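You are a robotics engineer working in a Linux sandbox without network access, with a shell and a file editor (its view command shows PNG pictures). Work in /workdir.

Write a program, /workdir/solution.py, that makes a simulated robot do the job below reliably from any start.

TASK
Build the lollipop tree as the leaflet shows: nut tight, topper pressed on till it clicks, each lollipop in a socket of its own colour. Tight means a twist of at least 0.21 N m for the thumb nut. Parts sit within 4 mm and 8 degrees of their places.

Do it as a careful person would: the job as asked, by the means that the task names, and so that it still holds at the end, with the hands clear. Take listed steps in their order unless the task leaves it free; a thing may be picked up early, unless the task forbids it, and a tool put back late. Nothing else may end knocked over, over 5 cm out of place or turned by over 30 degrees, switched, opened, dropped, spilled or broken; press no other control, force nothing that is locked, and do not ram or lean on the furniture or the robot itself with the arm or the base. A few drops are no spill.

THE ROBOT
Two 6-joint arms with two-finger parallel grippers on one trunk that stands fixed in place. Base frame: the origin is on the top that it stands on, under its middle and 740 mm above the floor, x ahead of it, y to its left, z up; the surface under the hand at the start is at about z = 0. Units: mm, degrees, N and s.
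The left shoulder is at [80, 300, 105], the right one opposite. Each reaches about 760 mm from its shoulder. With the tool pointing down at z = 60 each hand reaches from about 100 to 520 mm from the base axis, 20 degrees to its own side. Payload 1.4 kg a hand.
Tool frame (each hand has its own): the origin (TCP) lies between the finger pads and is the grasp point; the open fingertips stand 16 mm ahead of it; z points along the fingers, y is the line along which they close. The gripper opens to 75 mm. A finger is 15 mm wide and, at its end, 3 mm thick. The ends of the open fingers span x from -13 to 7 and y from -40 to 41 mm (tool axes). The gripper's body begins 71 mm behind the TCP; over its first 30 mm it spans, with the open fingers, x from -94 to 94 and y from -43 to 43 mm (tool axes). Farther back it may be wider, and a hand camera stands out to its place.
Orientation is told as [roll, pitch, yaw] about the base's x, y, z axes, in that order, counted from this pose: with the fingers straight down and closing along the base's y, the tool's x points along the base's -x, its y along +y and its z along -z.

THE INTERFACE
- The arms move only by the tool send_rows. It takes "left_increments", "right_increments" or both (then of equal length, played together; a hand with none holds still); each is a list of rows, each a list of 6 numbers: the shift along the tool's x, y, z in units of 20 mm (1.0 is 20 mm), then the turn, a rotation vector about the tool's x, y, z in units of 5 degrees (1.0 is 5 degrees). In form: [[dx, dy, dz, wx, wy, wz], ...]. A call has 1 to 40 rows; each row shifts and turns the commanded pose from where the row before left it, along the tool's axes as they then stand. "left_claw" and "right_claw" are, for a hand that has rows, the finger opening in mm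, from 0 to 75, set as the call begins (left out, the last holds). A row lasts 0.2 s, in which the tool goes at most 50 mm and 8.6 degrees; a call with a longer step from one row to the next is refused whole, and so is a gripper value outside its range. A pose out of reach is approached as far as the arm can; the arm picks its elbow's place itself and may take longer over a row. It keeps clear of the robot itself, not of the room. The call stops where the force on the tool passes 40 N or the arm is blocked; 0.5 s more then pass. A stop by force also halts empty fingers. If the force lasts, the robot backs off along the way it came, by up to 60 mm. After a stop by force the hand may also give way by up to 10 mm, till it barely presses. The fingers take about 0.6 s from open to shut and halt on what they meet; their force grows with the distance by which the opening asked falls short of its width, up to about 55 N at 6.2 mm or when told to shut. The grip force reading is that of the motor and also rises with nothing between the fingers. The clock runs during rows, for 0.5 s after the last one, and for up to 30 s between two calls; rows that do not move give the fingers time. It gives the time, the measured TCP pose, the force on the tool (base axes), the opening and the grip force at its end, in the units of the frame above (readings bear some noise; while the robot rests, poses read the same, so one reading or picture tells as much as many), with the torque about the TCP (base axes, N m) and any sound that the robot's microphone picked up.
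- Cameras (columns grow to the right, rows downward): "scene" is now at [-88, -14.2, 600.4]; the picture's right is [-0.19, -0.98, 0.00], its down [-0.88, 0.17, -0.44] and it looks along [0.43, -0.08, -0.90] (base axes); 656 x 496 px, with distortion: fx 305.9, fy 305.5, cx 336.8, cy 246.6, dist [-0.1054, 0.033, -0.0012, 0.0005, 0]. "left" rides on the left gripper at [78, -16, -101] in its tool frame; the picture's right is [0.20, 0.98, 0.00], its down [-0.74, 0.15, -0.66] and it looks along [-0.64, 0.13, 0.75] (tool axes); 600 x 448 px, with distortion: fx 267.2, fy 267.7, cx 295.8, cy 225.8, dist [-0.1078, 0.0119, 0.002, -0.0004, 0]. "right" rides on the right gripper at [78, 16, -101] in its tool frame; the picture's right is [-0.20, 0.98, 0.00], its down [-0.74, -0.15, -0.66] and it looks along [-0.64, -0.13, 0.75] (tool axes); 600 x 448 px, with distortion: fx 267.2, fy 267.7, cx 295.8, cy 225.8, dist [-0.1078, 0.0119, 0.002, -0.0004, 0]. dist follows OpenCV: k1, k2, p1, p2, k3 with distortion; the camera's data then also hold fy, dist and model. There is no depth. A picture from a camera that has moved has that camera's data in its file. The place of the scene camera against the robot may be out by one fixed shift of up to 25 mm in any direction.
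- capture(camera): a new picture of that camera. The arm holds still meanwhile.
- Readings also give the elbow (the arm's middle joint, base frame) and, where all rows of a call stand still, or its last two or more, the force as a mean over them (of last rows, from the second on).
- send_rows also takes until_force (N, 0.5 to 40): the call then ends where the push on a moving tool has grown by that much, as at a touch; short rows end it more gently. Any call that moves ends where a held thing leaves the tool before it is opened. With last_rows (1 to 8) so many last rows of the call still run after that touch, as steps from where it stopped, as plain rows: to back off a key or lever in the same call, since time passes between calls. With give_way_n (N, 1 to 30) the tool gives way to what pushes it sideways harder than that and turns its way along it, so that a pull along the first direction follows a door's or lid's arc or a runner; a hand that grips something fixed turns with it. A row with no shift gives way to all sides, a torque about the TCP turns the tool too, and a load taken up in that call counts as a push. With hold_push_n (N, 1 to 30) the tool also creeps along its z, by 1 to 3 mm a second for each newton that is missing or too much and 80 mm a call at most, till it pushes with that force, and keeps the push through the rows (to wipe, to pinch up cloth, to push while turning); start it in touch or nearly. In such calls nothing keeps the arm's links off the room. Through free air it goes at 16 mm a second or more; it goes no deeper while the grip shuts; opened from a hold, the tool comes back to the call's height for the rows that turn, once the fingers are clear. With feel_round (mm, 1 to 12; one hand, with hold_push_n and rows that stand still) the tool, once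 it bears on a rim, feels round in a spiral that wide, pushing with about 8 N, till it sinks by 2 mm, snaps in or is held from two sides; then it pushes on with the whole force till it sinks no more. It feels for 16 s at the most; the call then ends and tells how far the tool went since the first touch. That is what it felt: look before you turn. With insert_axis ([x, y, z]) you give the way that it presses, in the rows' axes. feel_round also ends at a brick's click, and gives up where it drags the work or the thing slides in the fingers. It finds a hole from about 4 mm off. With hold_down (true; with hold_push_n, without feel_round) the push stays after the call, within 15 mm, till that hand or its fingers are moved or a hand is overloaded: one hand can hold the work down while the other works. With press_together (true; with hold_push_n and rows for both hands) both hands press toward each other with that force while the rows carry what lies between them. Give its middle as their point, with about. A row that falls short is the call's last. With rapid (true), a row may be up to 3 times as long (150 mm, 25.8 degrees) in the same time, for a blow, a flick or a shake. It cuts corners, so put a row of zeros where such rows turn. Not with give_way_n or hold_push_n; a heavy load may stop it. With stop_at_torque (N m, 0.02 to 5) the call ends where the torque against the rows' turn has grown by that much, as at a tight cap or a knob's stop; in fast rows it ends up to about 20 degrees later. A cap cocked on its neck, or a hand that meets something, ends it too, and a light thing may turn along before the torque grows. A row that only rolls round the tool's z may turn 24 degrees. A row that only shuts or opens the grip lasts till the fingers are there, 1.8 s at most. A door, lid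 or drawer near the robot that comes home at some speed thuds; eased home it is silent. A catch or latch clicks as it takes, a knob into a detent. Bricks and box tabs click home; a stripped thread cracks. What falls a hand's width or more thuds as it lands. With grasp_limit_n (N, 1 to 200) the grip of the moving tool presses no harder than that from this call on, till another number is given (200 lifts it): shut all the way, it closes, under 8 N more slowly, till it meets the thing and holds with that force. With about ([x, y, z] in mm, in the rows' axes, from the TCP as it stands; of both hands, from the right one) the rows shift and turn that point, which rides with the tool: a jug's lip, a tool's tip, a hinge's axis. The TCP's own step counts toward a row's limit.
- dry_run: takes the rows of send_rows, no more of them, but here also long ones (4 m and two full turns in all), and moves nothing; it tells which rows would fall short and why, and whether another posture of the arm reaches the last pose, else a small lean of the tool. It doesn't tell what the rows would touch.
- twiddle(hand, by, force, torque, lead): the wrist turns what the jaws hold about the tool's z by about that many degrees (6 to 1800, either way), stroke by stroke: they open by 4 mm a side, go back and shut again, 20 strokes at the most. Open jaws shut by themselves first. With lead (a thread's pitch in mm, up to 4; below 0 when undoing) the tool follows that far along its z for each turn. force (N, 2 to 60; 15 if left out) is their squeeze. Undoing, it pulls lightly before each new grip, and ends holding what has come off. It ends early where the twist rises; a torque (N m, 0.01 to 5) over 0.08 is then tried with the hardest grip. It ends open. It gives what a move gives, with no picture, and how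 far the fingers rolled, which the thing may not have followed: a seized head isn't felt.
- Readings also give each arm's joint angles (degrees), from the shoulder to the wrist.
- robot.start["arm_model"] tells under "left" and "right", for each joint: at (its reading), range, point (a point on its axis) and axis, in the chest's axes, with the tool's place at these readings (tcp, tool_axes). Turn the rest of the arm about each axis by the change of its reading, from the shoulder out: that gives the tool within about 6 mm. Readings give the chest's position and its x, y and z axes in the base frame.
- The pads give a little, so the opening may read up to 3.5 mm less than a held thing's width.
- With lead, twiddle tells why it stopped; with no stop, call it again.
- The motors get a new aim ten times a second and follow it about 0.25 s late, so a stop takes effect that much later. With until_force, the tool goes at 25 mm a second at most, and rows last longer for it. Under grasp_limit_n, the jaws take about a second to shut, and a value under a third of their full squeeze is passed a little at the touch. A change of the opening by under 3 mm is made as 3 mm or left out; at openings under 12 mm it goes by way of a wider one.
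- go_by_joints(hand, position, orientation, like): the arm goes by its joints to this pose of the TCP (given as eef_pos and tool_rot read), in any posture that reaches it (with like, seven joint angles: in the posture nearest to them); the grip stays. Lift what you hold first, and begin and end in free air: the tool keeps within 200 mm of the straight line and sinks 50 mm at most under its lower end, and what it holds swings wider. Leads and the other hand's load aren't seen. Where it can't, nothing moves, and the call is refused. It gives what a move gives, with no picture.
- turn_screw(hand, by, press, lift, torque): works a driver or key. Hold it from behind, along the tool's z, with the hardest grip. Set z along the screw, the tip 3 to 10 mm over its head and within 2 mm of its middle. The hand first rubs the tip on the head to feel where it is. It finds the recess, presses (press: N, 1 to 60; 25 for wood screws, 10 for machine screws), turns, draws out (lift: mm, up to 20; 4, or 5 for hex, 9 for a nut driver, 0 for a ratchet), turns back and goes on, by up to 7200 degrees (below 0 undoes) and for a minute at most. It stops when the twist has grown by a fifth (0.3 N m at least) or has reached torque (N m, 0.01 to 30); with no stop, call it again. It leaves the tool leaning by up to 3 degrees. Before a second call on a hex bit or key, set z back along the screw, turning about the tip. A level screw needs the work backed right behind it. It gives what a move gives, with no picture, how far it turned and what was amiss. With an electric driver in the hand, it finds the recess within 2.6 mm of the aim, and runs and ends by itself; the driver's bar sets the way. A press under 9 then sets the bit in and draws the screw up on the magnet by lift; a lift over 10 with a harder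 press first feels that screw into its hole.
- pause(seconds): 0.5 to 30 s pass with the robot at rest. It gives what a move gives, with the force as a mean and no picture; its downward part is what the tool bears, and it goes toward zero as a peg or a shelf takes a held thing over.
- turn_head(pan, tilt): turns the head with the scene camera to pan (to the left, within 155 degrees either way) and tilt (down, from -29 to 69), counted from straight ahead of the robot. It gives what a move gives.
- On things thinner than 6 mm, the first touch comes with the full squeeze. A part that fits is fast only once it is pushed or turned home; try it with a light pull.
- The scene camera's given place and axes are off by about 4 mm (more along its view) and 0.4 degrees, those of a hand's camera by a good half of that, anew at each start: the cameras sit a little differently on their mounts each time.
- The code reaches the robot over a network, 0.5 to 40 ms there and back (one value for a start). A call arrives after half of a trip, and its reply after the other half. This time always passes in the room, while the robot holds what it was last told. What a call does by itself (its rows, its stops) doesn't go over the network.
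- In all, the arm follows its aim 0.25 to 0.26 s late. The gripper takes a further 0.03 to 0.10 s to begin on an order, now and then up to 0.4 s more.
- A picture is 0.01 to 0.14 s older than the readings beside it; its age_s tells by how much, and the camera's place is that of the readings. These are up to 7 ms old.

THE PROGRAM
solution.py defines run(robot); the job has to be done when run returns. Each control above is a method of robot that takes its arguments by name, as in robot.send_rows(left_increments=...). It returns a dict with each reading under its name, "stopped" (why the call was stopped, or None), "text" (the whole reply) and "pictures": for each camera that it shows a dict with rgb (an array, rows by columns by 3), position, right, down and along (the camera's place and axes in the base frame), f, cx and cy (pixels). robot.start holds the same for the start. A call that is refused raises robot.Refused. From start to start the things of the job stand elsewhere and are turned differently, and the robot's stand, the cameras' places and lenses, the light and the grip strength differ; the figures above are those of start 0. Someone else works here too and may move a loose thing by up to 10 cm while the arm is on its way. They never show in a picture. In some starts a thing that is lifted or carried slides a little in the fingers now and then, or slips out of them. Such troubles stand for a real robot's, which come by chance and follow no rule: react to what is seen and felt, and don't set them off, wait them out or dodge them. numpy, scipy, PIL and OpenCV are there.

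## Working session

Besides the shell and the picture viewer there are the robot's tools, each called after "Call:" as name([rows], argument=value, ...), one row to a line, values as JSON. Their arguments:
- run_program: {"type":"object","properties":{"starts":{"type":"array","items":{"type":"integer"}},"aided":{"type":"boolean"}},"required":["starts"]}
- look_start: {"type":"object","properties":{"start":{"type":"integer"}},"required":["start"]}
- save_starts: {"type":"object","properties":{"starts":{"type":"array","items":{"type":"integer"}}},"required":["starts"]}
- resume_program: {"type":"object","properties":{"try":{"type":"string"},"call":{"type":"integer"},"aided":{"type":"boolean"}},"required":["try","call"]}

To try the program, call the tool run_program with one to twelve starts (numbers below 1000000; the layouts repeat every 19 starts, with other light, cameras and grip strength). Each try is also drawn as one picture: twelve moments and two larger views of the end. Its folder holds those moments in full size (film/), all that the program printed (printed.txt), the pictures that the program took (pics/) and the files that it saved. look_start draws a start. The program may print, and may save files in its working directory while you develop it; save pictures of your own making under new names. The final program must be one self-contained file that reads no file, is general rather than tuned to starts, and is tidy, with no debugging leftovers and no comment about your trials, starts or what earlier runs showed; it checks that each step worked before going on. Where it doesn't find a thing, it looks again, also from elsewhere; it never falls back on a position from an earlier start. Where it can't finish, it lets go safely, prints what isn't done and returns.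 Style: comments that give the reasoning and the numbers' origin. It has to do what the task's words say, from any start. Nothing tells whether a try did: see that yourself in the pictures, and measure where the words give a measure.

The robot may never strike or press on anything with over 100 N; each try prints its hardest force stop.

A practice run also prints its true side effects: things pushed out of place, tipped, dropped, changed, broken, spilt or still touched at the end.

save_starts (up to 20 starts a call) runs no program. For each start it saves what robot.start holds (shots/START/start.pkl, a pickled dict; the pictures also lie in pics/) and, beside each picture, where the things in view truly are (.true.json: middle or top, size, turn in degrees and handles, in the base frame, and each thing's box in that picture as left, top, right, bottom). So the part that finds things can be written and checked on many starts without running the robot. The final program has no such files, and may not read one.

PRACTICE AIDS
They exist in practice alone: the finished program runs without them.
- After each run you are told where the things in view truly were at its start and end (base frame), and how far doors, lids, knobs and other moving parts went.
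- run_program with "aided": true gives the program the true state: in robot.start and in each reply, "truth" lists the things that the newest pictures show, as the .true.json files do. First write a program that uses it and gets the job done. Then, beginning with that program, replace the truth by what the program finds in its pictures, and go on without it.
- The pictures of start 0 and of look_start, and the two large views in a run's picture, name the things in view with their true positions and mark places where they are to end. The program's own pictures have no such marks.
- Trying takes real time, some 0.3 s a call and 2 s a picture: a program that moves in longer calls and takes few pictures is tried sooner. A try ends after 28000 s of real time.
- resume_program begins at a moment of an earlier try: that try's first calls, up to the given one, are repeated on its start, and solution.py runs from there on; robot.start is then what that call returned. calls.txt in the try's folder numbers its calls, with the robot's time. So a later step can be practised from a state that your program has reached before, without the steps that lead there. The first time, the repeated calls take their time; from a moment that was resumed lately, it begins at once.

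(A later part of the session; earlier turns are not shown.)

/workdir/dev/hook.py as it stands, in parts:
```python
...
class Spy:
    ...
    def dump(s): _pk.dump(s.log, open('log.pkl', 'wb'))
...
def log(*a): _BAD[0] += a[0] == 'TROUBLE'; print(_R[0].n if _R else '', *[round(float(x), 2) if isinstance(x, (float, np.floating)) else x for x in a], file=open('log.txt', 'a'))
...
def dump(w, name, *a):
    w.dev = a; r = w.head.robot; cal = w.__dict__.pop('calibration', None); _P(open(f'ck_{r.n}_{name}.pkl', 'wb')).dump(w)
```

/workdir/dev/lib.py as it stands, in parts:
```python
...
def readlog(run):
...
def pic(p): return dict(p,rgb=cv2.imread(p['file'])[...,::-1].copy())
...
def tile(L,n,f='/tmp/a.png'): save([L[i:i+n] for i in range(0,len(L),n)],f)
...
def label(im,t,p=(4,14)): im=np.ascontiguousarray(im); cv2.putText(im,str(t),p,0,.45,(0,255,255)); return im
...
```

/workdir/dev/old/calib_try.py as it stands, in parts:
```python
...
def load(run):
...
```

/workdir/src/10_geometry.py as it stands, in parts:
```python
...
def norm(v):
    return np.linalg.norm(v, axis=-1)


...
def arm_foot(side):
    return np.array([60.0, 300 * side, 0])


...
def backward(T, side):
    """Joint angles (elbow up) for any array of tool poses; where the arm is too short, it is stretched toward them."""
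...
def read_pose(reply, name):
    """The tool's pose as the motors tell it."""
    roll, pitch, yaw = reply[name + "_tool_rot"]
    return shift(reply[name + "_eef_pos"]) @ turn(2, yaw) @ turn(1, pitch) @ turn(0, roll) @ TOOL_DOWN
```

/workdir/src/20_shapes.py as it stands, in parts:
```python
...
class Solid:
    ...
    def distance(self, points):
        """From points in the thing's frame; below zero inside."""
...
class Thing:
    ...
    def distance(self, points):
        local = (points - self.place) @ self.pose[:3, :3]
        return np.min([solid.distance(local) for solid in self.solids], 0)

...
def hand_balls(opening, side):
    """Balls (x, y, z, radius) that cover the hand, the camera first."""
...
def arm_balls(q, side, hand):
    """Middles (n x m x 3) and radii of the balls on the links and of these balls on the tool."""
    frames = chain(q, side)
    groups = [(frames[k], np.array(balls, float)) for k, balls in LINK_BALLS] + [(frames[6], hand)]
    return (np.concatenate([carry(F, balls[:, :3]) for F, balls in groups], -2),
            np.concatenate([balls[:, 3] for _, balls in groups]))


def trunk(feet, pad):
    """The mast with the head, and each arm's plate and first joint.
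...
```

```bash
cd /workdir; cat dev/lib.py dev/hook.py dev/full.py dev/calls.py dev/dry.py; ls runs | tail -30; ls runs/061_start39
```

```text
import glob,pickle,time,sys,os
for _f in sorted(glob.glob('/workdir/src/*.py')): exec(compile(open(_f).read(),_f,'exec'))
np.set_printoptions(linewidth=200,suppress=True,precision=2)
def readlog(run):
    run=run if '/' in run else '/workdir/runs/'+run
    L=pickle.load(open(run+'/log.pkl','rb')); files=sorted(glob.glob(run+'/pics/*.png'),key=lambda f:int(os.path.basename(f).split('_')[0]))
    for c in L[0][2]['pictures']: L[0][2]['pictures'][c]['file']=f'{run}/pics/000_{c}.png'
    files=[f for f in files if not os.path.basename(f).startswith('000')]
    for n,kw,r in L[1:]:
        for c in (r.get('pictures') or {}):
            f=files.pop(0); assert f.endswith(c+'.png'),(f,c); r['pictures'][c]['file']=f
    return L
def pic(p): return dict(p,rgb=cv2.imread(p['file'])[...,::-1].copy())
class _R: pass
def survey(run,cal=True):
    L=readlog(run); R=_R(); R.start=L[0][2]; arms=[Arm(R,n) for n in('left','right')]; V=[];S=[];head=Head(R);truth={}
    for n,kw,r in L[1:]:
        if n=='capture':
            c=kw['camera']
            if c=='scene': S.append(View(pic(r['pictures'][c]),head))
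            else: V.append(View(pic(r['pictures'][c]),arms[c=='right']))
        else:
            for a in arms: a.note(r)
        for t in r.get('truth') or []: truth[(t['name'],)+tuple(t['centre'])]=t
    return arms,head,V,S,list(truth.values())
def centre(t): return t.place+t.axis*{'lollipop':32.4,'short sleeve':11,'long sleeve':22.5,'large tier':15,'small tier':15}.get(t.kind,0)
def versus(things,T):
    E=[]
    for t in things:
        c=[np.array(u['centre'])-centre(t) for u in T if u['name']==t.name]
        if c and min(norm(np.array(c)))<25: E.append(np.r_[centre(t),-min(c,key=norm)])
    return np.array(E)
def rigid(E):
    A=np.c_[np.r_[np.c_[np.ones(len(E)),np.zeros(len(E)),-E[:,1],E[:,0]],np.c_[np.zeros(len(E)),np.ones(len(E)),E[:,0],E[:,1]]]]; b=np.r_[E[:,3],E[:,4]]; w=np.ones(len(b))
    for _ in range(5): s=np.linalg.lstsq(A*w[:,None],b*w,rcond=None)[0]; w=1/np.sqrt(1+(A@s-b)**2)
    return s*[1,1,57.3,1000],np.median(abs(A@s-b))
def make(kind,colour,pose,h):
    t={'lollipop':lambda:lollipop(colour),'topper':topper,'nut':nut,'base':base,'leaflet':leaflet,'rack':lambda:rack(192 if h>85 else 144)}.get(kind,lambda:(tier if 'tier' in kind else sleeve)(kind))()
    return t.at(pose)
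def save(rows,f='/tmp/a.png'):
    rows=[np.hstack([np.pad(i,((0,max(j.shape[0] for j in r)-i.shape[0]),(0,0),(0,0))) for i in r]) for r in rows if len(r)]; w=max(r.shape[1] for r in rows)
    cv2.imwrite(f,np.vstack([np.pad(r,((0,0),(0,w-r.shape[1]),(0,0))) for r in rows])[...,::-1])
def tile(L,n,f='/tmp/a.png'): save([L[i:i+n] for i in range(0,len(L),n)],f)
def ortho(V,z,x0,x1,y0,y1,s,fn=None):
    xs=np.arange(x1,x0,-1/s); ys=np.arange(y1,y0,-1/s)
    P=np.stack(np.broadcast_arrays(xs[:,None],ys[None,:],float(z)),-1); L=[]
    for v in V:
        uv=v.pixels(P); im=sample(fn(v) if fn else v.rgb,uv).astype(np.float32); im[sample(v.free,uv,False)==0]=np.nan; L.append(im)
    import warnings; warnings.simplefilter('ignore')
    return np.nan_to_num(np.nanmedian(L,0))
def label(im,t,p=(4,14)): im=np.ascontiguousarray(im); cv2.putText(im,str(t),p,0,.45,(0,255,255)); return im
def show(t,v,size=300,half=None,reach=1.5,others=(),text='',at=None):
    a,b=t.bounds(); c=(a+b)/2 if at is None else at; half=half or norm(b-a)/2; u=v.pixels(c); s=size/2/(half*v.scale(c)*1.1)
    im=cv2.warpAffine(v.rgb,np.array([[s,0,size/2-s*u[0]],[0,s,size/2-s*u[1]]]),(size,size),flags=cv2.INTER_CUBIC)
    if reach:
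        e=Edges(t,v,reach,others)
        for p,q,w in zip(v.pixels(carry(t.pose,e.points)),e.pixels,e.strength):
            cv2.circle(im,tuple(((p-u)*s+size/2).round().astype(int).tolist()),1,(0,255,255) if w>.3 else (0,0,255),-1)
            if w>.3: cv2.circle(im,tuple(((q-u)*s+size/2).round().astype(int).tolist()),0,(255,255,255),-1); cv2.line(im,tuple(((p-u)*s+size/2).round().astype(int).tolist()),tuple(((q-u)*s+size/2).round().astype(int).tolist()),(0,255,0))
    return label(im,text)
def state(k):
    arms,head,V,S,T=survey(f'006_start{k}'); C=Calibration.__new__(Calibration); C.arms,C.head,C.views=arms,head,V+S
    C.x,th=pickle.load(open(f'/tmp/st{k}.pkl','rb')); C.apply()
    return arms,V,S,T,[make(*t) for t in th],C
exec(open('/workdir/dev/hook.py').read().split('def _resume')[0])
np.set_printoptions(linewidth=200,suppress=True,precision=2)
def ckl(f): return ck_load(sorted(glob.glob('/workdir/runs/'+f))[-1])
def plane(v,o,a,b,ra,rb,s,grid=10):
    A=np.arange(ra[0],ra[1],1/s); B=np.arange(rb[1],rb[0],-1/s); im=sample(v.rgb,v.pixels(o+A[None,:,None]*a+B[:,None,None]*b)).copy()
    for g in range(int(np.ceil(rb[0]/grid))*grid,int(rb[1]),grid):
        r=int((rb[1]-g)*s); im[min(r,len(im)-1),::6]=(0,255,255); cv2.putText(im,str(g),(0,r),0,.35,(0,255,0))
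    for g in range(int(np.ceil(ra[0]/grid))*grid,int(ra[1]),grid): im[::6,int((g-ra[0])*s)]=(0,255,255)
    return im
def replay(run,w,a=1,b=None,L=None):
    """views (by call) of a run under w's calibration; leaves the arms as at call b"""
    L=L or readlog(run); V={}
    for i,(n,kw,r) in list(enumerate(L))[:b]:
        if n=='capture':
            c=kw['camera']
            if i>=a: V[i]=View(pic(r['pictures'][c]),w.head if c=='scene' else w.arms[c=='right'],w.arms if c=='scene' else [w.arms[c=='right']])
        elif n=='send_rows': w.arms['right_increments' in kw].note(r)
    return V
SURVEYS={0:'023_start0',**{k:f'030_start{k}' for k in range(1,11)},**{k:f'031_start{k}' for k in (3,6,7,9,11,12,13,14,15,16,17,18)}}
def surveyed(k):
    run=SURVEYS[k]; f=sorted(glob.glob(f'/workdir/runs/{run}/ck_*_survey.pkl'))[0]; w=ck_load(f)
    return w,list(replay(run,w,1,int(f.split('ck_')[1].split('_')[0])+1).values())
def draw(im,t,x1,y1,s,col=(0,255,255)):
    for so in t.solids:
        P=carry(t.pose,so.corners if so.corners is not None else ring(so.skin,0)+so.pose[:3,3]); P=np.c_[(y1-P[:,1])*s,(x1-P[:,0])*s]
        cv2.polylines(im,[cv2.convexHull(P.round().astype(np.int32))],True,col,1)


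# ---- dev only ----
import pickle as _pk, time as _tm, os as _os, traceback as _tb
np.set_printoptions(linewidth=200, suppress=True, precision=1)
_CAP, _BAD = [6000, 9], [0]
class Spy:
    def __init__(s, robot):
        s._r = robot; s.start = robot.start; s.Refused = robot.Refused; s.n = 0; s.log = [('start', {}, s._lite(robot.start))]; s.truth = {}; s.t0=_tm.time(); s._see(robot.start)
    def _see(s, r):
        if r.get('truth'): s.truth = r['truth']
    def _lite(s, r):
        r = dict(r)
        if r.get('pictures'): r['pictures'] = {k: {a: b for a, b in p.items() if a != 'rgb'} for k, p in r['pictures'].items()}
        return r
    def __getattr__(s, name):
        if name.startswith('_'): raise AttributeError(name)
        def call(**kw):
            if _tm.time() - s.t0 > _CAP[0] or _BAD[0] > _CAP[1]: raise KeyboardInterrupt('dev cap')
            r = getattr(s._r, name)(**kw); s.n += 1; s.log.append((name, kw, s._lite(r))); s._see(r)
            return r
        return call
    def dump(s): _pk.dump(s.log, open('log.pkl', 'wb'))
class _P(_pk.Pickler):
    def persistent_id(s, o):
        if isinstance(o, Spy): return 'robot'
        if isinstance(o, type) and globals().get(o.__name__) is o and o.__name__ not in ('Rotation',): return o.__name__
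Arm.girth = 0.0; View.links = []
def ck_load(f, robot=None):
    class U(_pk.Unpickler):
        def persistent_load(s, n): return robot if n == 'robot' else globals()[n]
    import gzip
    w = U(open(f, 'rb')).load(); w.head.arms = w.arms; w.arms[0].partner, w.arms[1].partner = w.arms[::-1]; return w
def ck(w, name):
    r = w.head.robot; w.dev = None; f = f'ck_{r.n}_{name}.pkl'; cal = getattr(w, 'calibration', None)
    if cal: del w.calibration
    _P(open(f, 'wb')).dump(w)
    log(f, 'clock', round(max(a.reply['clock'] for a in w.arms)), 'real', round(_tm.time() - r.t0))
def _resume(robot):
    if robot.start.get('clock', 0) == 0 and 'left_eef_pos' in robot.start and not _os.path.exists('/workdir/dev/resume.txt'): return None
    f = open('/workdir/dev/resume.txt').read().strip(); w = ck_load('/workdir/runs/' + f, robot); robot.n = int(f.split('ck_')[1].split('_')[0]); return w
def run(robot):
    robot = Spy(robot); _R.append(robot)
    try: experiment(robot, _resume(robot))
    except KeyboardInterrupt: print('dev cap')
    except Exception: print(_tb.format_exc()[-500:])
    finally: robot.dump()
_R = []
def log(*a): _BAD[0] += a[0] == 'TROUBLE'; print(_R[0].n if _R else '', *[round(float(x), 2) if isinstance(x, (float, np.floating)) else x for x in a], file=open('log.txt', 'a'))
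def tru(robot, name, near):
    c = [t for t in robot.truth if t['name'] == name]
    t = min(c, key=lambda t: norm(np.array(t['centre']) - near)) if c else None
    return t and (np.array(t['centre']), t.get('yaw'), t.get('tilt'))
def extra(arm): return [l for l in arm.reply['text'].split('\n') if l and not l.startswith(('left_', 'right_', 'clock', 'chest', 'head')) and 'allow a turn' not in l]
def dump(w, name, *a):
    w.dev = a; r = w.head.robot; cal = w.__dict__.pop('calibration', None); _P(open(f'ck_{r.n}_{name}.pkl', 'wb')).dump(w)
def experiment(robot, w):
    import resource
    main(robot); log('end', round(_tm.time() - robot.t0), 'cpu', round(_tm.process_time()), 'rss', resource.getrusage(0).ru_maxrss // 1000)
import pickle,sys,numpy as np
np.set_printoptions(linewidth=200,suppress=True,precision=1)
L=pickle.load(open(f'/workdir/runs/{sys.argv[1]}/log.pkl','rb')); a,b=int(sys.argv[2]),int(sys.argv[3])
for i,(n,kw,r) in list(enumerate(L))[a:b]:
    if n!='send_rows': print(i,n,{k:v for k,v in kw.items()}); continue
    h='left' if 'left_increments' in kw else 'right'; o={k:v for k,v in kw.items() if 'incr' not in k}
    extra=[l for l in r['text'].split('\n') if not l.startswith(('left_','right_','clock','chest','head'))]
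    print(i,h[0],len(kw[h+'_increments']),o,r['clock'],np.array(r[h+'_eef_pos']),np.array(r[h+'_wrist_force']),r[h+'_opening'],r['stopped'],' '.join(extra)[:int(sys.argv[4]) if len(sys.argv)>4 else 200])
"""whole plan on a surveyed layout, with a kinematic robot and perfect sight"""
exec(open('/workdir/dev/lib.py').read())
import traceback
class Fake:
    class Refused(Exception): pass
    def __init__(s,w): s.w=w; s.r=dict(w.arms[1].reply); s.T={a.name:a.read.copy() for a in w.arms}; s.width=0; s.n=0; s.r['clock']=0
    def send_rows(s,**k):
        s.n+=1
        for h in s.T:
            rows=k.get(h+'_increments',[]); assert len(rows)<=40
            for r in rows:
                r=np.array(r)*[20,20,20,5,5,5]; assert norm(r[:3])<50 and norm(r[3:])<8.6,r
                s.T[h]=s.T[h]@pose_of(r); s.r['clock']+=.2
            s.r[h+'_eef_pos']=s.T[h][:3,3].copy(); s.r[h+'_tool_rot']=Rotation.from_matrix((s.T[h]@TOOL_DOWN)[:3,:3]).as_euler('xyz',degrees=True)
            s.r[h+'_wrist_force']=[0,0,0]
            if h+'_claw' in k: s.r[h+'_opening']=k[h+'_claw'] or s.width
        s.r['stopped']=None; s.r['text']=''
        return dict(s.r)
EV=[]
def log(*a): EV.append(a)
def snap(arm): return arm.last_view
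def ready(w):
    w.play=12; w.__dict__.setdefault('searched',None); w.__dict__.setdefault('failed',[]); R=Fake(w)
    for a in w.arms: a.robot=R; a.width=0; a.aim=a.read
    pick=w.pick
    def p(arm,thing,grasp,part=BODY):
        R.width=width_of(thing,part); ok=pick(arm,thing,grasp,part); EV.append(('pick',thing.name,part,ok,thing.place.round())); return ok
    w.pick=p; w.finds_as_known=lambda t,v:True
    def search(near=None): raise Trouble('search')
    w.search=search
    return R
def put(w,goal):
    n=len(EV); t0=time.time()
    try:
        arm=w.fetch(goal); w.bring(arm,goal)
        if goal.mark: w.watch(arm,goal)
        assert w.line_up(arm,goal); arm.line(goal.at(15 if not goal.mark else 0)@inverse(arm.load.pose)); w.leave(arm,goal); r=''
    except Trouble as e:
        r='FAIL '+str(e)+str([f.name for f in traceback.extract_tb(e.__traceback__)][1:])
        try: w.free_hands()
        except Trouble as e: r+=' +'+str(e)
        w.tree.append(goal.thing.at(goal.seat))
    ev=EV[n:]; picks=[e for e in ev if e[0]=='pick']; nw=any(e[0]=='watch' and isinstance(e[-1],str) for e in ev)
    if r or len(picks)>2 or nw or time.time()-t0>25: print('  ',goal.thing.name,r,[(e[1][:8],e[2],e[3],e[4].tolist()) for e in picks],'nowatch'*nw,round(time.time()-t0),flush=True)
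def whole(w):
    n=len(EV); t0=time.time(); w.make_room()
    z=HEIGHTS['base']
    for thing in sleeve('short sleeve'),tier('large tier'),sleeve('long sleeve'),tier('small tier'):
        put(w,Goal(thing,w.tree[0],shift(z*Z),STUD_TOP+5-z,(0,12,25,40))); z+=HEIGHTS[thing.kind]
    put(w,Goal(nut(),w.tree[0],shift(THREAD_TOP*Z),STUD_TOP+4-THREAD_TOP,(0,12)))
    w.screw_plan(Goal(nut(),w.tree[0],shift(STACK_TOP*Z),STUD_TOP+8-STACK_TOP)); w.tree[-1].pose=w.tree[0].pose@shift(STACK_TOP*Z)
    upper,thing=w.tiers[1],topper(); hub=HEIGHTS[upper.kind]
    put(w,Goal(thing,upper,shift(Z*(hub+STUD_TOP-STACK_TOP-TOPPER_DEPTH+length_of(thing)))@FLIP,TOPPER_DEPTH+4,mark=rod(Z*hub,Z*(hub+13),16,'brass')))
    w.press_plan(w.tree[-1])
    for t in w.tiers:
        for g in w.socket_goals(t): put(w,g)
if __name__=='__main__':
  for k in map(int,sys.argv[1:]):
    run=SURVEYS[k]; w=ck_load(sorted(glob.glob(f'/workdir/runs/{run}/ck_*_survey.pkl'))[0]); R=ready(w); t0=time.time(); print('layout',k,[t.name for t in w.missing()],flush=True)
    w.tree[0].pose=w.tree[0].pose@turn(2,37*k)
    try: whole(w)
    except Exception: print(traceback.format_exc()[-700:])
    print('  cpu',round(time.time()-t0),'clock',round(R.r['clock']),flush=True)
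051_start0
052_start0
053_start0
054_start0
055_start0
056_start0
057_start0
058_start0
059_start114
059_start19
059_start38
059_start57
059_start76
059_start95
060_start114
060_start19
060_start57
060_start95
061_start133
061_start152
061_start26
061_start28
061_start30
061_start31
061_start35
061_start36
061_start39
061_start42
061_start51
061_start56
calls.txt
ck_116_largetier.pkl
ck_141_longsleeve.pkl
ck_183_smalltier.pkl
ck_60_survey.pkl
ck_89_shortsleeve.pkl
film
film.png
log.pkl
log.txt
pics
printed.txt
solution.py
```

```bash
cd /workdir; cat runs/061_start39/log.txt | tail -60; python dev/calls.py 061_start39 183 202 600
```

```text
233 seen nut 0.62 [ 3.   3.5 -0.1]
235 TROUBLE the nut couldn't be found or taken [('fit', 2728), ('slip_on', 2500), ('fetch', 2321)]
244 tree 0.49 [-0.2  0.2 -0.9  0.1  0.4  1.5]
244 tier 0.5 [ 0.   0.  -1.   0.1  0.3 -0. ]
244 tier 0.61 [-0.7 -0.2 -1.2 -0.3 -0.1 -2.1]
247 seen nut 0.85 [-4.6 -2.5  0.2]
250 seen nut 0.39 [ 0.7 -1.  -0.1]
250 lost ['nut']
263 seen nut 0.91 [-0.2 -0.  -0.6]
269 seen nut 0.69 [ 2.8  2.4 -0.3]
274 seen nut 0.52 [-4.1 -0.4  0.2]
274 lost ['yellow lollipop']
284 seen nut 0.0 [0.  0.  0.3]
284 lost ['nut']
298 seen nut 0.92 [ 1.6 -0.2 -0.3]
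302 seen nut 0.05 [-2.9  0.3 -0.1]
302 lost ['nut']
309 TROUBLE the nut couldn't be found or taken [('fit', 2728), ('slip_on', 2500), ('fetch', 2321)]
319 tree 0.5 [ 0.   0.  -0.7 -0.3  0.2 -0.1]
319 tier 0.5 [ 0.   0.  -0.6 -0.3  0.2  0. ]
319 tier 0.67 [ 0.7  0.1 -0.3 -0.2  0.1  0.3]
322 seen nut 0.81 [-0.5  0.7 -0.7]
328 seen nut 0.68 [ 5.8  1.8 -0.2]
333 seen nut 0.89 [-5.7 -2.   0.2]
335 TROUBLE the controller keeps the arm from going there [('fit', 2728), ('slip_on', 2500), ('fetch', 2316), ('shift_aside', 2224), ('pick', 2149), ('reach', 2116), ('travel', 1647), ('go', 681)]
345 tree 0.61 [ 0.4  0.1  0.5 -0.4 -0.9 -0.1]
345 tier 0.6 [-0.1  0.   0.3 -0.3 -0.7 -0. ]
345 tier 0.55 [-0.3 -0.2  0.9 -0.1 -0.3  0.4]
349 seen nut 0.6 [ 0.1  1.3 -0.1]
354 seen nut 0.02 [-1.5 -0.6  0.1]
354 lost ['nut']
363 seen nut 0.38 [0.5 0.4 0.1]
363 lost ['nut']
371 seen nut 0.95 [-0.3  0.1 -0.3]
376 seen nut 0.71 [ 2.1  2.6 -0.3]
381 seen nut 0.0 [-0.3  0.3  0.3]
381 lost ['nut']
390 seen orange lollipop 0.78 [ 0.8  0.4 -0. ]
396 shut True 0 [0. 0. 1.] 25.5 [-0.3  0.1 -0.  -0.1 -0.2 -0. ] [ 0.9  0.  -0.2]
405 laid [184.2   2.3  13.1] 0.5
405 TROUBLE the nut couldn't be found or taken [('fit', 2728), ('slip_on', 2500), ('fetch', 2321)]
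415 tree 0.54 [ 0.2  0.3  0.6 -0.1  0.5  1.5]
415 tier 0.55 [ 0.   0.   0.5  0.   0.3 -0. ]
415 tier 0.63 [ 0.2  0.5  0.2  0.2 -0.3 -0.4]
415 TROUBLE the nut couldn't be found or taken [('fit', 2728), ('slip_on', 2500), ('fetch', 2321)]
415 GAVE UP Traceback (most recent call last):
  File "solution.py", line 2833, in main
    job.build()
    ~~~~~~~~~^^
  File "solution.py", line 2813, in build
    step()
    ~~~~^^
  File "solution.py", line 2752, in fasten
    self.attempt(self.fit, Goal(nut(), self.tree[0], shift(THREAD_TOP * Z), STUD_TOP + 4 - THREAD_TOP, (0, 12)))
    ~~~~~~~~~~~~^^^^^^^^^^^^^^^^^^^^^^^^^^^^^^^^^^^^^^^^^^^^^^^^^^^^^^^^^^^^^^^^^^^^^^^^^^^^^^^^^^^^^^^^^^^^^^^^
  File "solution.py", line 2718, in attempt
    raise Trouble(reason)
<run_path>.Trouble: the nut couldn't be found or taken

416 end 2844 cpu 743 rss 407
183 capture {'camera': 'right'}
184 r 2 {'right_claw': 51.8} 352.8 [ 310.2 -179.   185.8] [0.3 0.1 0.4] 52.0 None right joints allow a turn about the tool's z of: [240.0, -10.0]
185 r 40 {} 361.4 [ 255.5 -283.1  147. ] [0.8 0.7 1.8] 52.0 None right joints allow a turn about the tool's z of: [40.0, -210.0]
186 r 8 {} 363.5 [ 126.3 -205.7   84.6] [ 0.  -1.2 -0.3] 52.0 None right joints allow a turn about the tool's z of: [10.0, -80.0]
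187 capture {'camera': 'right'}
188 r 6 {} 364.5 [ 126.1 -205.3   75.7] [-0.5 -0.1  1.2] 52.0 None right hand out of reach, approached as far as the arm can: row 2 (row 2: the arm would meet the robot's body; short by 11.0 mm and 0.0 degrees) right joints allow a turn about the tool's z of: [0.0, -70.0]
189 r 2 {} 365.5 [ 123.5 -206.4   82.4] [-0.4 -1.1 -0.7] 52.0 None right joints allow a turn about the tool's z of: [0.0, -80.0]
190 r 18 {} 389.1 [ 119.8 -205.5   82.5] [0.4 0.1 0.7] 52.0 None right joints allow a turn about the tool's z of: [0.0, -40.0]
191 capture {'camera': 'right'}
192 r 6 {} 390.1 [ 118.6 -206.3   73.5] [-0.1 -1.   0.8] 52.0 None right hand out of reach, approached as far as the arm can: row 2 (row 2: the arm would meet the robot's body; short by 11.0 mm and 0.0 degrees) right joints allow a turn about the tool's z of: [0.0, -30.0]
193 r 2 {} 391.0 [ 118.1 -207.5   81.1] [ 0.3 -0.2 -0.2] 52.0 None right joints allow a turn about the tool's z of: [0.0, -40.0]
194 r 2 {'right_claw': 38.8} 409.8 [ 117.9 -207.6   81.4] [-0.2 -0.2 -1. ] 38.8 None right joints allow a turn about the tool's z of: [10.0, -40.0]
195 r 40 {} 418.3 [ 159.9 -206.2   94.5] [ 2.2 -0.3  0.6] 38.8 None right joints allow a turn about the tool's z of: [210.0, -30.0]
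196 r 7 {} 420.3 [ 125.4 -211.6   82.8] [-0.8  0.9 -0.2] 38.8 None right joints allow a turn about the tool's z of: [90.0, 0.0]
197 capture {'camera': 'right'}
198 r 6 {} 421.2 [ 124.7 -212.7   70.7] [-0.7  0.2  0.4] 38.8 None right hand out of reach, approached as far as the arm can: row 2 (row 2: the arm would meet the robot's body; short by 10.0 mm and 0.0 degrees) right joints allow a turn about the tool's z of: [80.0, 0.0]
199 r 2 {} 422.2 [ 124.8 -212.7   80.7] [-0.6  0.7 -0.5] 38.8 None right joints allow a turn about the tool's z of: [100.0, 0.0]
200 l 2 {'left_claw': 57.8} 442.0 [317.2 299.7 407.1] [ 0.4 -1.   0.2] 58.1 None left joints allow a turn about the tool's z of: [120.0, -120.0]
201 r 26 {} 447.8 [ 317.6 -299.2  401.8] [ 0.3  0.6 -2.2] 38.8 None right joints allow a turn about the tool's z of: [120.0, -120.0]
```

```bash
cd /workdir; cat > /tmp/b1.py <<'E'
exec(open('/workdir/dev/lib.py').read())
import re,collections
out=[]
for d in sorted(glob.glob('/workdir/runs/*/log.pkl')):
    try: L=pickle.load(open(d,'rb'))
    except Exception: continue
    for i,(n,kw,r) in enumerate(L):
        if n=='send_rows' and 'out of reach' in r['text']:
            h='left' if 'left_increments' in kw else 'right'
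            t=[l for l in r['text'].split('\n') if 'out of reach' in l][0]
            out.append((d.split('/')[3],i,h,read_pose(r,h),r[h+'_opening'],t))
pickle.dump(out,open('/tmp/barred.pkl','wb'))
print(len(out))
print(collections.Counter(re.sub(r'[-\d.]+','#',o[5]) for o in out))
E
python /tmp/b1.py
```

```text
Traceback (most recent call last):
  File "/tmp/b1.py", line 7, in <module>
    for i,(n,kw,r) in enumerate(L):
          ^^^^^^^^
ValueError: not enough values to unpack (expected 3, got 2)
```

```bash
cd /workdir; sed -i 's/    for i,(n,kw,r) in enumerate(L):/    if len(L[0])!=3: continue\n    for i,(n,kw,r) in enumerate(L):/' /tmp/b1.py; python /tmp/b1.py; head -40 runs/061_start39/log.txt; ls runs/061_start39/pics | sed -n 55,75p
```

```text
71
Counter({"right hand out of reach, approached as far as the arm can: row # (row #: the arm would meet the robot's body; short by # mm and # degrees)": 38, "left hand out of reach, approached as far as the arm can: row # (row #: the arm would meet the robot's body; short by # mm and # degrees)": 22, 'right hand out of reach, approached as far as the arm can: row # (row #: the arm would meet the other arm; short by # mm and # degrees)': 4, 'left hand out of reach, approached as far as the arm can: row # (row #: the arm would meet the other arm; short by # mm and # degrees)': 3, 'right hand out of reach, approached as far as the arm can: row # (row #: joint # at its end (# is at the shoulder); short by # mm and # degrees)': 2, 'left hand out of reach, approached as far as the arm can: row # (row #: joint # at its end (# is at the shoulder); short by # mm and # degrees)': 2})
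60 ck_60_survey.pkl clock 97 real 589
69 post [ 307.6 -176.5    0.1] 89.53 [3.9 2.5 1.7]
72 seen short sleeve 0.83 [-0.3  0.1  0.1]
75 shut True 0 [0. 0. 1.] 27.9 [ 0.   0.4  0.4 -0.2  0.2 -0.4] [-0.8 -1.7  0.7]
76 bring short sleeve right 16.05 0.0 153.8
80 held 0.26 [-1.8  0.9 -1.3] [0.9 3.1 0.8] 27.9
80 guide 116 0.92 [ 0.9  0.2 -0.1]
83 lower 119.45 0 [ 0.2 -0.6  1.1  0.  -0.1  0. ] [0.8 0.3 1.2]
84 lower 80.95 0 [ 0.1  0.3  2.5  0.5 -0.3 -0. ] [0.8 1.8 1.2]
85 lower 0.0 0 [ 0.4  0.5  2.3  0.3 -0.2 -0.2] [-0.4  0.1 -0.2]
89 ck_89_shortsleeve.pkl clock 181 real 690
92 seen large tier 0.81 [ 0.1 -0.2  0.1]
98 shut True 0 [0. 0. 1.] 27.2 [-0.1  1.3  0.9 -0.2  0.  -0. ] [0.4 0.7 0.6]
99 bring large tier right 15.49 0.0 159.97
103 held 0.64 [ 0.8  1.1 -1.1] [ 0.  -0.2 -0.1] 27.2
103 guide 97 0.41 [ 0.4 -0.6 -0.1]
108 lower 97.45 0 [ 0.  -0.7  1.7 -0.2 -0.1 -0.2] [-0.1 -0.2 -0.9]
109 lower 58.95 0 [-0.1  0.2  3.6  0.2  0.2 -0.3] [0.7 0.7 0.1]
110 lower 58.95 1.5 [ 0.  -0.   2.9 -0.  -0.3 -0.2] [ 0.   1.9 -1.2]
111 lower 0.0 0 [ 0.4  0.6  5.1  0.  -0.2 -0.3] [-0.8  0.2 -1. ]
112 lower 0.0 1.5 [ 0.2  0.3  3.2 -0.  -0.3 -0.1] [0.1 0.9 0. ]
116 sits large tier 193 0.9 [-0.5  0.4 -0.  -0.3 -0.1  1.1]
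116 ck_116_largetier.pkl clock 225 real 757
119 seen long sleeve 0.8 [-1.7  0.6 -0.2]
125 shut True 0 [0. 0. 1.] 27.2 [-0.9  1.5 -3.1 -0.2 -0.2 -0.1] [ 0.   0.4 -0.2]
126 bring long sleeve right 20.0 0.0 149.79
130 held 0.9 [-0.3  0.2  0.8] [-0.3  1.2  0.2] 27.2
130 guide 319 0.98 [ 0.6 -0.7 -0.6]
135 lower 81.95 0 [-0.1  0.3  0.4  0.3 -0.  -0. ] [ 0.8 -0.1  0.4]
136 lower 43.45 0 [-0.2 -0.1 -0.6  0.4  0.  -0.1] [-0.9 -0.4 -0.8]
137 lower 0.0 0 [ 0.3 -0.9  1.2 -0.  -0.1 -0.2] [ 0.2 -0.5  0.8]
141 sits long sleeve 45 0.93 [ 0.3 -1.6 -3.9  0.5  0.4  1.3]
141 ck_141_longsleeve.pkl clock 265 real 816
144 seen small tier 0.67 [ 1.  -0.6 -0.1]
150 shut True 0 [0. 0. 1.] 12.6 [ 5.8 -5.9 -6.7  1.9  1.7  0.3] [ 0.5 -2.8  8.1]
161 seen small tier 0.59 [ 0.2 -0.  -0.3]
167 shut True 0 [0. 0. 1.] 26.9 [-0.5 -0.4  0.4  0.2 -0.   0.1] [0.9 0.4 0.4]
168 bring small tier right 15.79 0.0 168.02
173 held 0.57 [ 1.3  1.  -1.7] [-0.3  0.9  0.3] 26.9
173 guide 299 0.6 [ 0.7 -0.5 -0.2]
062_right.json
062_right.png
065_right.json
065_right.png
067_right.json
067_right.png
070_right.json
070_right.png
072_right.json
072_right.png
077_left.json
077_left.png
079_left.json
079_left.png
083_right.json
083_right.png
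085_right.json
085_right.png
089_right.json
089_right.png
096_right.json
```

```bash
cd /workdir; cat > /tmp/b2.py <<'E'
exec(open('/workdir/dev/lib.py').read())
out=pickle.load(open('/tmp/barred.pkl','rb'))
for run,i,h,T,op,t in out:
    if "robot's body" not in t: continue
    side=1 if h=='left' else -1
    q=backward(T,side); hand=hand_balls(op,side); M,R=arm_balls(q,side,hand)
    th=trunk([arm_foot(1),arm_foot(-1)],0)
    res=[]
    for tt in th:
        for k,s in enumerate(tt.solids):
            d=s.distance(M-tt.place)-R; d[:3]=999; j=d.argmin(); res.append((d[j],('mast','L','R')[th.index(tt)]+str(k),j-11))
    res.sort(); d,name,j=res[0]
    own=(norm(M[11:,None]-M[None,:3])-R[11:,None]-R[None,:3]); 
    print(run,i,h[0],T[:3,3].round(),'q',q.round(),'op',op,'| %.0f'%d,name,(hand[j].round() if j>=0 else j),'at',(M[j+11]).round(),'| own %.0f cam %.0f'%(own.min(),own[0].min()),t.split('short by')[1][:8])
E
python /tmp/b2.py
```

```text
009_start1 4 r [ 125. -212.   73.] q [  44.  -33.  139.   82.  -20. -108.] op 45.8 | 5 R2 [-31.  35. -62.  12.] at [ 104. -239.  142.] | own 87 cam 162  11.0 mm
009_start1 5 r [ 126. -212.   72.] q [  44.  -33.  139.   82.  -20. -108.] op 45.8 | 6 R2 [-31.  35. -62.  12.] at [ 104. -238.  142.] | own 88 cam 163  3.0 mm 
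009_start1 6 r [ 126. -212.   72.] q [  44.  -33.  139.   82.  -20. -108.] op 45.8 | 6 R2 [-31.  35. -62.  12.] at [ 104. -238.  142.] | own 88 cam 163  4.0 mm 
009_start1 7 r [ 126. -212.   72.] q [  44.  -33.  139.   82.  -20. -108.] op 45.8 | 6 R2 [-31.  35. -62.  12.] at [ 104. -238.  142.] | own 88 cam 163  4.0 mm 
009_start1 8 r [ 126. -212.   72.] q [  44.  -33.  139.   82.  -20. -108.] op 45.8 | 6 R2 [-31.  35. -62.  12.] at [ 104. -238.  142.] | own 88 cam 163  4.0 mm 
030_start2 664 l [101. 170. 150.] q [-118.  -38.  130.   78.  -36.   -2.] op 35.0 | 49 L2 [ -4. -28. -48.  10.] at [ 56. 192. 173.] | own 22 cam 22  5.0 mm 
030_start3 899 r [ 134. -212.   87.] q [ 47. -29. 134.  71.  -2.   3.] op 25.8 | 26 R2 [  76.   16. -100.   17.] at [  65. -258.  183.] | own 40 cam 40  2.0 mm 
030_start6 526 l [ 33. 418.  96.] q [ 86. -26. 132.  73. -13.  -3.] op 51.5 | 31 L2 [  76.  -16. -100.   17.] at [ 70. 339. 188.] | own 35 cam 35  4.0 mm 
050_start20 169 r [ 127. -207.   75.] q [ 17. -29. 141.  75. -11.  59.] op 52.0 | 6 R2 [ -6. -38. -62.  12.] at [ 115. -248.  134.] | own 97 cam 121  11.0 mm
050_start20 185 r [ 124. -210.   71.] q [  45.  -32.  139.   83.  -20. -114.] op 38.8 | 10 R2 [-31.  31. -62.  12.] at [ 107. -235.  141.] | own 83 cam 169  12.0 mm
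050_start27 70 r [ 151. -132.   31.] q [  87.  -23.  148.   52.   14. -106.] op 25.2 | 47 R2 [-87.  34. -83.  10.] at [  55. -185.   91.] | own 123 cam 203  3.0 mm 
050_start27 71 r [ 151. -132.   31.] q [  87.  -23.  148.   52.   14. -106.] op 25.2 | 47 R2 [-87.  34. -83.  10.] at [  55. -185.   91.] | own 123 cam 203  3.0 mm 
050_start27 607 l [83. 72. 32.] q [-80. -27. 149.  26.   8.  11.] op 24.6 | 29 mast2 [-87. -34. -68.  10.] at [ 48.  37. 137.] | own 149 cam 162  3.0 mm 
050_start27 608 l [83. 72. 32.] q [-80. -27. 149.  26.   8.  11.] op 24.6 | 29 mast2 [-87. -34. -68.  10.] at [ 48.  37. 137.] | own 149 cam 162  3.0 mm 
050_start27 611 l [85. 72. 32.] q [-80. -27. 149.  26.   8.  11.] op 34.5 | 30 mast2 [-87. -34. -68.  10.] at [ 50.  37. 137.] | own 149 cam 162  10.0 mm
061_start133 999 r [  85. -484.   51.] q [-119.  -25.  149.   55.  -26.   90.] op 51.1 | 37 R1 [-82. -38. -62.  12.] at [  15. -402.   71.] | own 118 cam 190  8.0 mm 
061_start133 1003 r [  84. -485.   50.] q [-119.  -24.  149.   54.  -26.   89.] op 51.1 | 37 R1 [-82. -38. -62.  12.] at [  14. -404.   69.] | own 119 cam 190  7.0 mm 
061_start133 1008 r [  88. -484.   32.] q [-106.  -24.  148.   53.  -13.  102.] op 51.1 | 42 R1 [-82. -38. -62.  12.] at [  24. -407.   74.] | own 122 cam 219  3.0 mm 
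061_start133 1012 r [  85. -484.   50.] q [-119.  -25.  149.   54.  -25.   90.] op 51.1 | 37 R1 [-82. -38. -62.  12.] at [  15. -403.   71.] | own 119 cam 192  8.0 mm 
061_start133 1018 r [  88. -486.   30.] q [-106.  -24.  149.   52.  -13.  103.] op 51.1 | 41 R1 [-82. -38. -62.  12.] at [  23. -408.   72.] | own 122 cam 221  4.0 mm 
061_start133 1022 r [  84. -485.   48.] q [-119.  -24.  149.   54.  -25.   89.] op 51.1 | 37 R1 [-82. -38. -62.  12.] at [  13. -404.   69.] | own 119 cam 191  5.0 mm 
061_start133 1027 r [  88. -486.   32.] q [-106.  -24.  148.   52.  -12.  103.] op 51.1 | 42 R1 [-82. -38. -62.  12.] at [  24. -408.   73.] | own 122 cam 221  3.0 mm 
061_start152 700 l [134. 194.  42.] q [-79. -16. 140.  68.  -4.  69.] op 38.1 | 26 L1 [ -7. -21.   8.   2.] at [117. 210.  37.] | own 117 cam 124  4.0 mm 
061_start152 704 l [135. 196.  44.] q [-78. -17. 140.  69.  -4.  69.] op 38.1 | 26 L1 [ -7. -21.   8.   2.] at [117. 212.  39.] | own 116 cam 123  6.0 mm 
061_start152 708 l [134. 197.  48.] q [-79. -17. 140.  70.  -4.  69.] op 38.1 | 25 L1 [ -7. -21.   8.   2.] at [117. 213.  42.] | own 116 cam 122  8.0 mm 
061_start152 712 l [134. 196.  46.] q [-79. -17. 140.  69.  -4.  69.] op 38.1 | 26 L1 [ -7. -21.   8.   2.] at [117. 211.  41.] | own 116 cam 123  7.0 mm 
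061_start152 716 l [135. 196.  44.] q [-79. -16. 140.  69.  -4.  69.] op 38.1 | 26 L1 [ -7. -21.   8.   2.] at [118. 211.  39.] | own 116 cam 124  6.0 mm 
061_start152 1062 r [  86. -483.   51.] q [-119.  -26.  149.   55.  -25.   90.] op 51.1 | 36 R1 [-82. -38. -62.  12.] at [  16. -401.   71.] | own 118 cam 191  7.0 mm 
061_start152 1066 r [  83. -485.   50.] q [-120.  -24.  149.   54.  -25.   89.] op 51.1 | 37 R1 [-82. -38. -62.  12.] at [  13. -403.   70.] | own 119 cam 190  8.0 mm 
061_start152 1071 r [  87. -484.   32.] q [-106.  -25.  149.   53.  -12.  103.] op 51.1 | 41 R1 [-82. -38. -62.  12.] at [  23. -406.   74.] | own 121 cam 220  4.0 mm 
061_start152 1075 r [  83. -484.   49.] q [-119.  -25.  149.   54.  -25.   89.] op 51.1 | 37 R1 [-82. -38. -62.  12.] at [  13. -403.   70.] | own 119 cam 191  8.0 mm 
061_start152 1080 r [  88. -484.   32.] q [-106.  -25.  148.   53.  -13.  103.] op 51.1 | 41 R1 [-82. -38. -62.  12.] at [  24. -406.   74.] | own 122 cam 220  3.0 mm 
061_start152 1084 r [  83. -484.   49.] q [-120.  -25.  149.   54.  -25.   89.] op 51.1 | 36 R1 [-82. -38. -62.  12.] at [  13. -402.   69.] | own 119 cam 190  9.0 mm 
061_start152 1089 r [  87. -484.   32.] q [-106.  -24.  148.   53.  -12.  102.] op 51.1 | 41 R1 [-82. -38. -62.  12.] at [  23. -406.   74.] | own 122 cam 219  3.0 mm 
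061_start39 188 r [ 126. -205.   76.] q [ 18. -30. 141.  75. -11.  61.] op 52.0 | 7 R2 [ -6. -38. -62.  12.] at [ 114. -246.  135.] | own 97 cam 124  11.0 mm
061_start39 192 r [ 119. -206.   74.] q [ 52. -39. 141.  70.   7.  44.] op 52.0 | 9 R2 [ -6. -38. -62.  12.] at [ 118. -246.  135.] | own 102 cam 102  11.0 mm
061_start39 198 r [ 125. -213.   71.] q [  45.  -33.  139.   83.  -19. -114.] op 38.8 | 8 R2 [-31.  31. -62.  12.] at [ 107. -238.  140.] | own 82 cam 169  10.0 mm
061_start39 204 l [ 120. -213.   75.] q [-80.  42.  61.  54.  22.  46.] op 58.1 | 19 R2 [-56.  40. -48.  10.] at [ 134. -253.  147.] | own 200 cam 225  11.0 mm
061_start39 228 r [ 126. -211.   84.] q [ 29. -35. 138.  83. -30. -99.] op 38.8 | 7 R2 [ -6.  31. -62.  12.] at [ 118. -250.  141.] | own 93 cam 141  11.0 mm
061_start39 229 r [ 126. -211.   84.] q [ 29. -35. 138.  83. -30. -99.] op 38.8 | 7 R2 [ -6.  31. -62.  12.] at [ 118. -250.  141.] | own 93 cam 141  3.0 mm 
061_start39 234 l [ 117. -211.   80.] q [-81.  26.  92.  18.  12.  15.] op 39.1 | 26 R2 [-56. -30. -48.  10.] at [  84. -211.  152.] | own 227 cam 273  6.0 mm 
061_start39 257 r [  62. -147.  105.] q [ 82. -35. 133.  64.  -8.  -4.] op 38.8 | 20 R2 [  76.   16. -100.   17.] at [  49. -250.  177.] | own 61 cam 61  11.0 mm
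061_start39 259 r [  59. -167.  116.] q [ 71. -44. 135.  68. -17.  -4.] op 38.8 | 25 R2 [  76.   16. -100.   17.] at [  41. -274.  182.] | own 45 cam 45  22.0 mm
061_start39 264 r [ 123. -211.   76.] q [ 83. -24. 137.  75.   8. -44.] op 38.8 | 19 R2 [ -6.  31. -62.  12.] at [  88. -216.  136.] | own 64 cam 64  11.0 mm
061_start39 270 l [ 120. -212.   70.] q [-76.  40.  68.  48.  37.  57.] op 52.0 | 27 R2 [-56.  36. -48.  10.] at [ 135. -243.  145.] | own 205 cam 263  11.0 mm
061_start39 287 r [ 183. -295.   96.] q [ -6. -35. 135.  70.  -6.   2.] op 52.0 | 25 R2 [  76.   16. -100.   17.] at [  92. -277.  182.] | own 44 cam 44  4.0 mm 
061_start39 292 r [ 193. -239.  120.] q [ 33. -47. 135.  64.   1. -23.] op 52.0 | 17 R2 [  76.   16. -100.   17.] at [ 105. -312.  174.] | own 65 cam 65  11.0 mm
061_start39 299 r [ 124. -211.   71.] q [  45.  -32.  139.   83.  -19. -114.] op 38.8 | 9 R2 [-31.  31. -62.  12.] at [ 107. -237.  140.] | own 82 cam 169  10.0 mm
061_start39 323 r [ 120. -207.   71.] q [ 52. -39. 141.  69.   7.  43.] op 52.0 | 10 R2 [ -6. -38. -62.  12.] at [ 119. -247.  132.] | own 102 cam 102  10.0 mm
061_start39 329 l [ 120. -213.   70.] q [-76.  39.  69.  48.  36.  58.] op 52.0 | 26 R2 [-56.  36. -48.  10.] at [ 134. -243.  145.] | own 206 cam 264  11.0 mm
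061_start39 335 r [ 126. -210.   84.] q [  28.  -36.  139.   83.  -31. -101.] op 38.8 | 7 R2 [ -6.  31. -62.  12.] at [ 119. -251.  140.] | own 92 cam 145  4.0 mm 
061_start39 350 l [ 113. -214.   74.] q [-86.  50.  45.  66. -13. -34.] op 39.1 | -2 R2 [-56. -30. -48.  10.] at [ 111. -257.  140.] | own 186 cam 190  7.0 mm 
061_start39 372 r [ 121. -211.   78.] q [ 84. -23. 137.  76.   7. -43.] op 38.8 | 18 R2 [ -6.  31. -62.  12.] at [  86. -216.  138.] | own 62 cam 62  6.0 mm 
061_start39 377 l [ 119. -210.   79.] q [-77.  22. 104.   3.  24.  21.] op 39.1 | 31 R2 [ -4. -21.  14.   1.] at [  95. -217.   73.] | own 234 cam 297  11.0 mm
061_start51 1250 l [107. 495.  48.] q [ 107.  -27.  150.   52.   23. -111.] op 51.0 | 37 L2 [-82.  38. -62.  12.] at [ 48. 406.  74.] | own 120 cam 224  9.0 mm 
061_start51 1255 l [108. 496.  50.] q [ 107.  -29.  151.   51.   23. -113.] op 45.1 | 35 L2 [-87.  34. -83.  10.] at [ 39. 401.  92.] | own 120 cam 227  9.0 mm 
061_start51 1259 l [110. 495.  50.] q [ 106.  -30.  151.   51.   23. -115.] op 45.1 | 33 L2 [-87.  34. -83.  10.] at [ 42. 399.  92.] | own 119 cam 228  10.0 mm
061_start51 1263 l [111. 494.  49.] q [ 106.  -30.  151.   51.   23. -114.] op 45.1 | 32 L2 [-87.  34. -83.  10.] at [ 42. 398.  92.] | own 119 cam 227  8.0 mm 
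061_start51 1267 l [108. 497.  49.] q [ 107.  -29.  151.   51.   23. -114.] op 45.1 | 36 L2 [-87.  34. -83.  10.] at [ 39. 402.  91.] | own 120 cam 228  8.0 mm 
061_start51 1271 l [111. 496.  48.] q [ 106.  -30.  151.   51.   23. -115.] op 45.1 | 34 L2 [-87.  34. -83.  10.] at [ 42. 400.  91.] | own 120 cam 228  8.0 mm 
```

```bash
cd /workdir; cat > /tmp/b3.py <<'E'
exec(open('/workdir/dev/lib.py').read())
L=readlog('061_start39')
ims=[label(pic(L[0][2]['pictures']['scene'])['rgb'],'start')]
for i in (187,191,197):
    ims.append(label(pic(L[i][2]['pictures']['right'])['rgb'],i))
tile(ims,2)
E
python /tmp/b3.py
```

```text
(no output)
```

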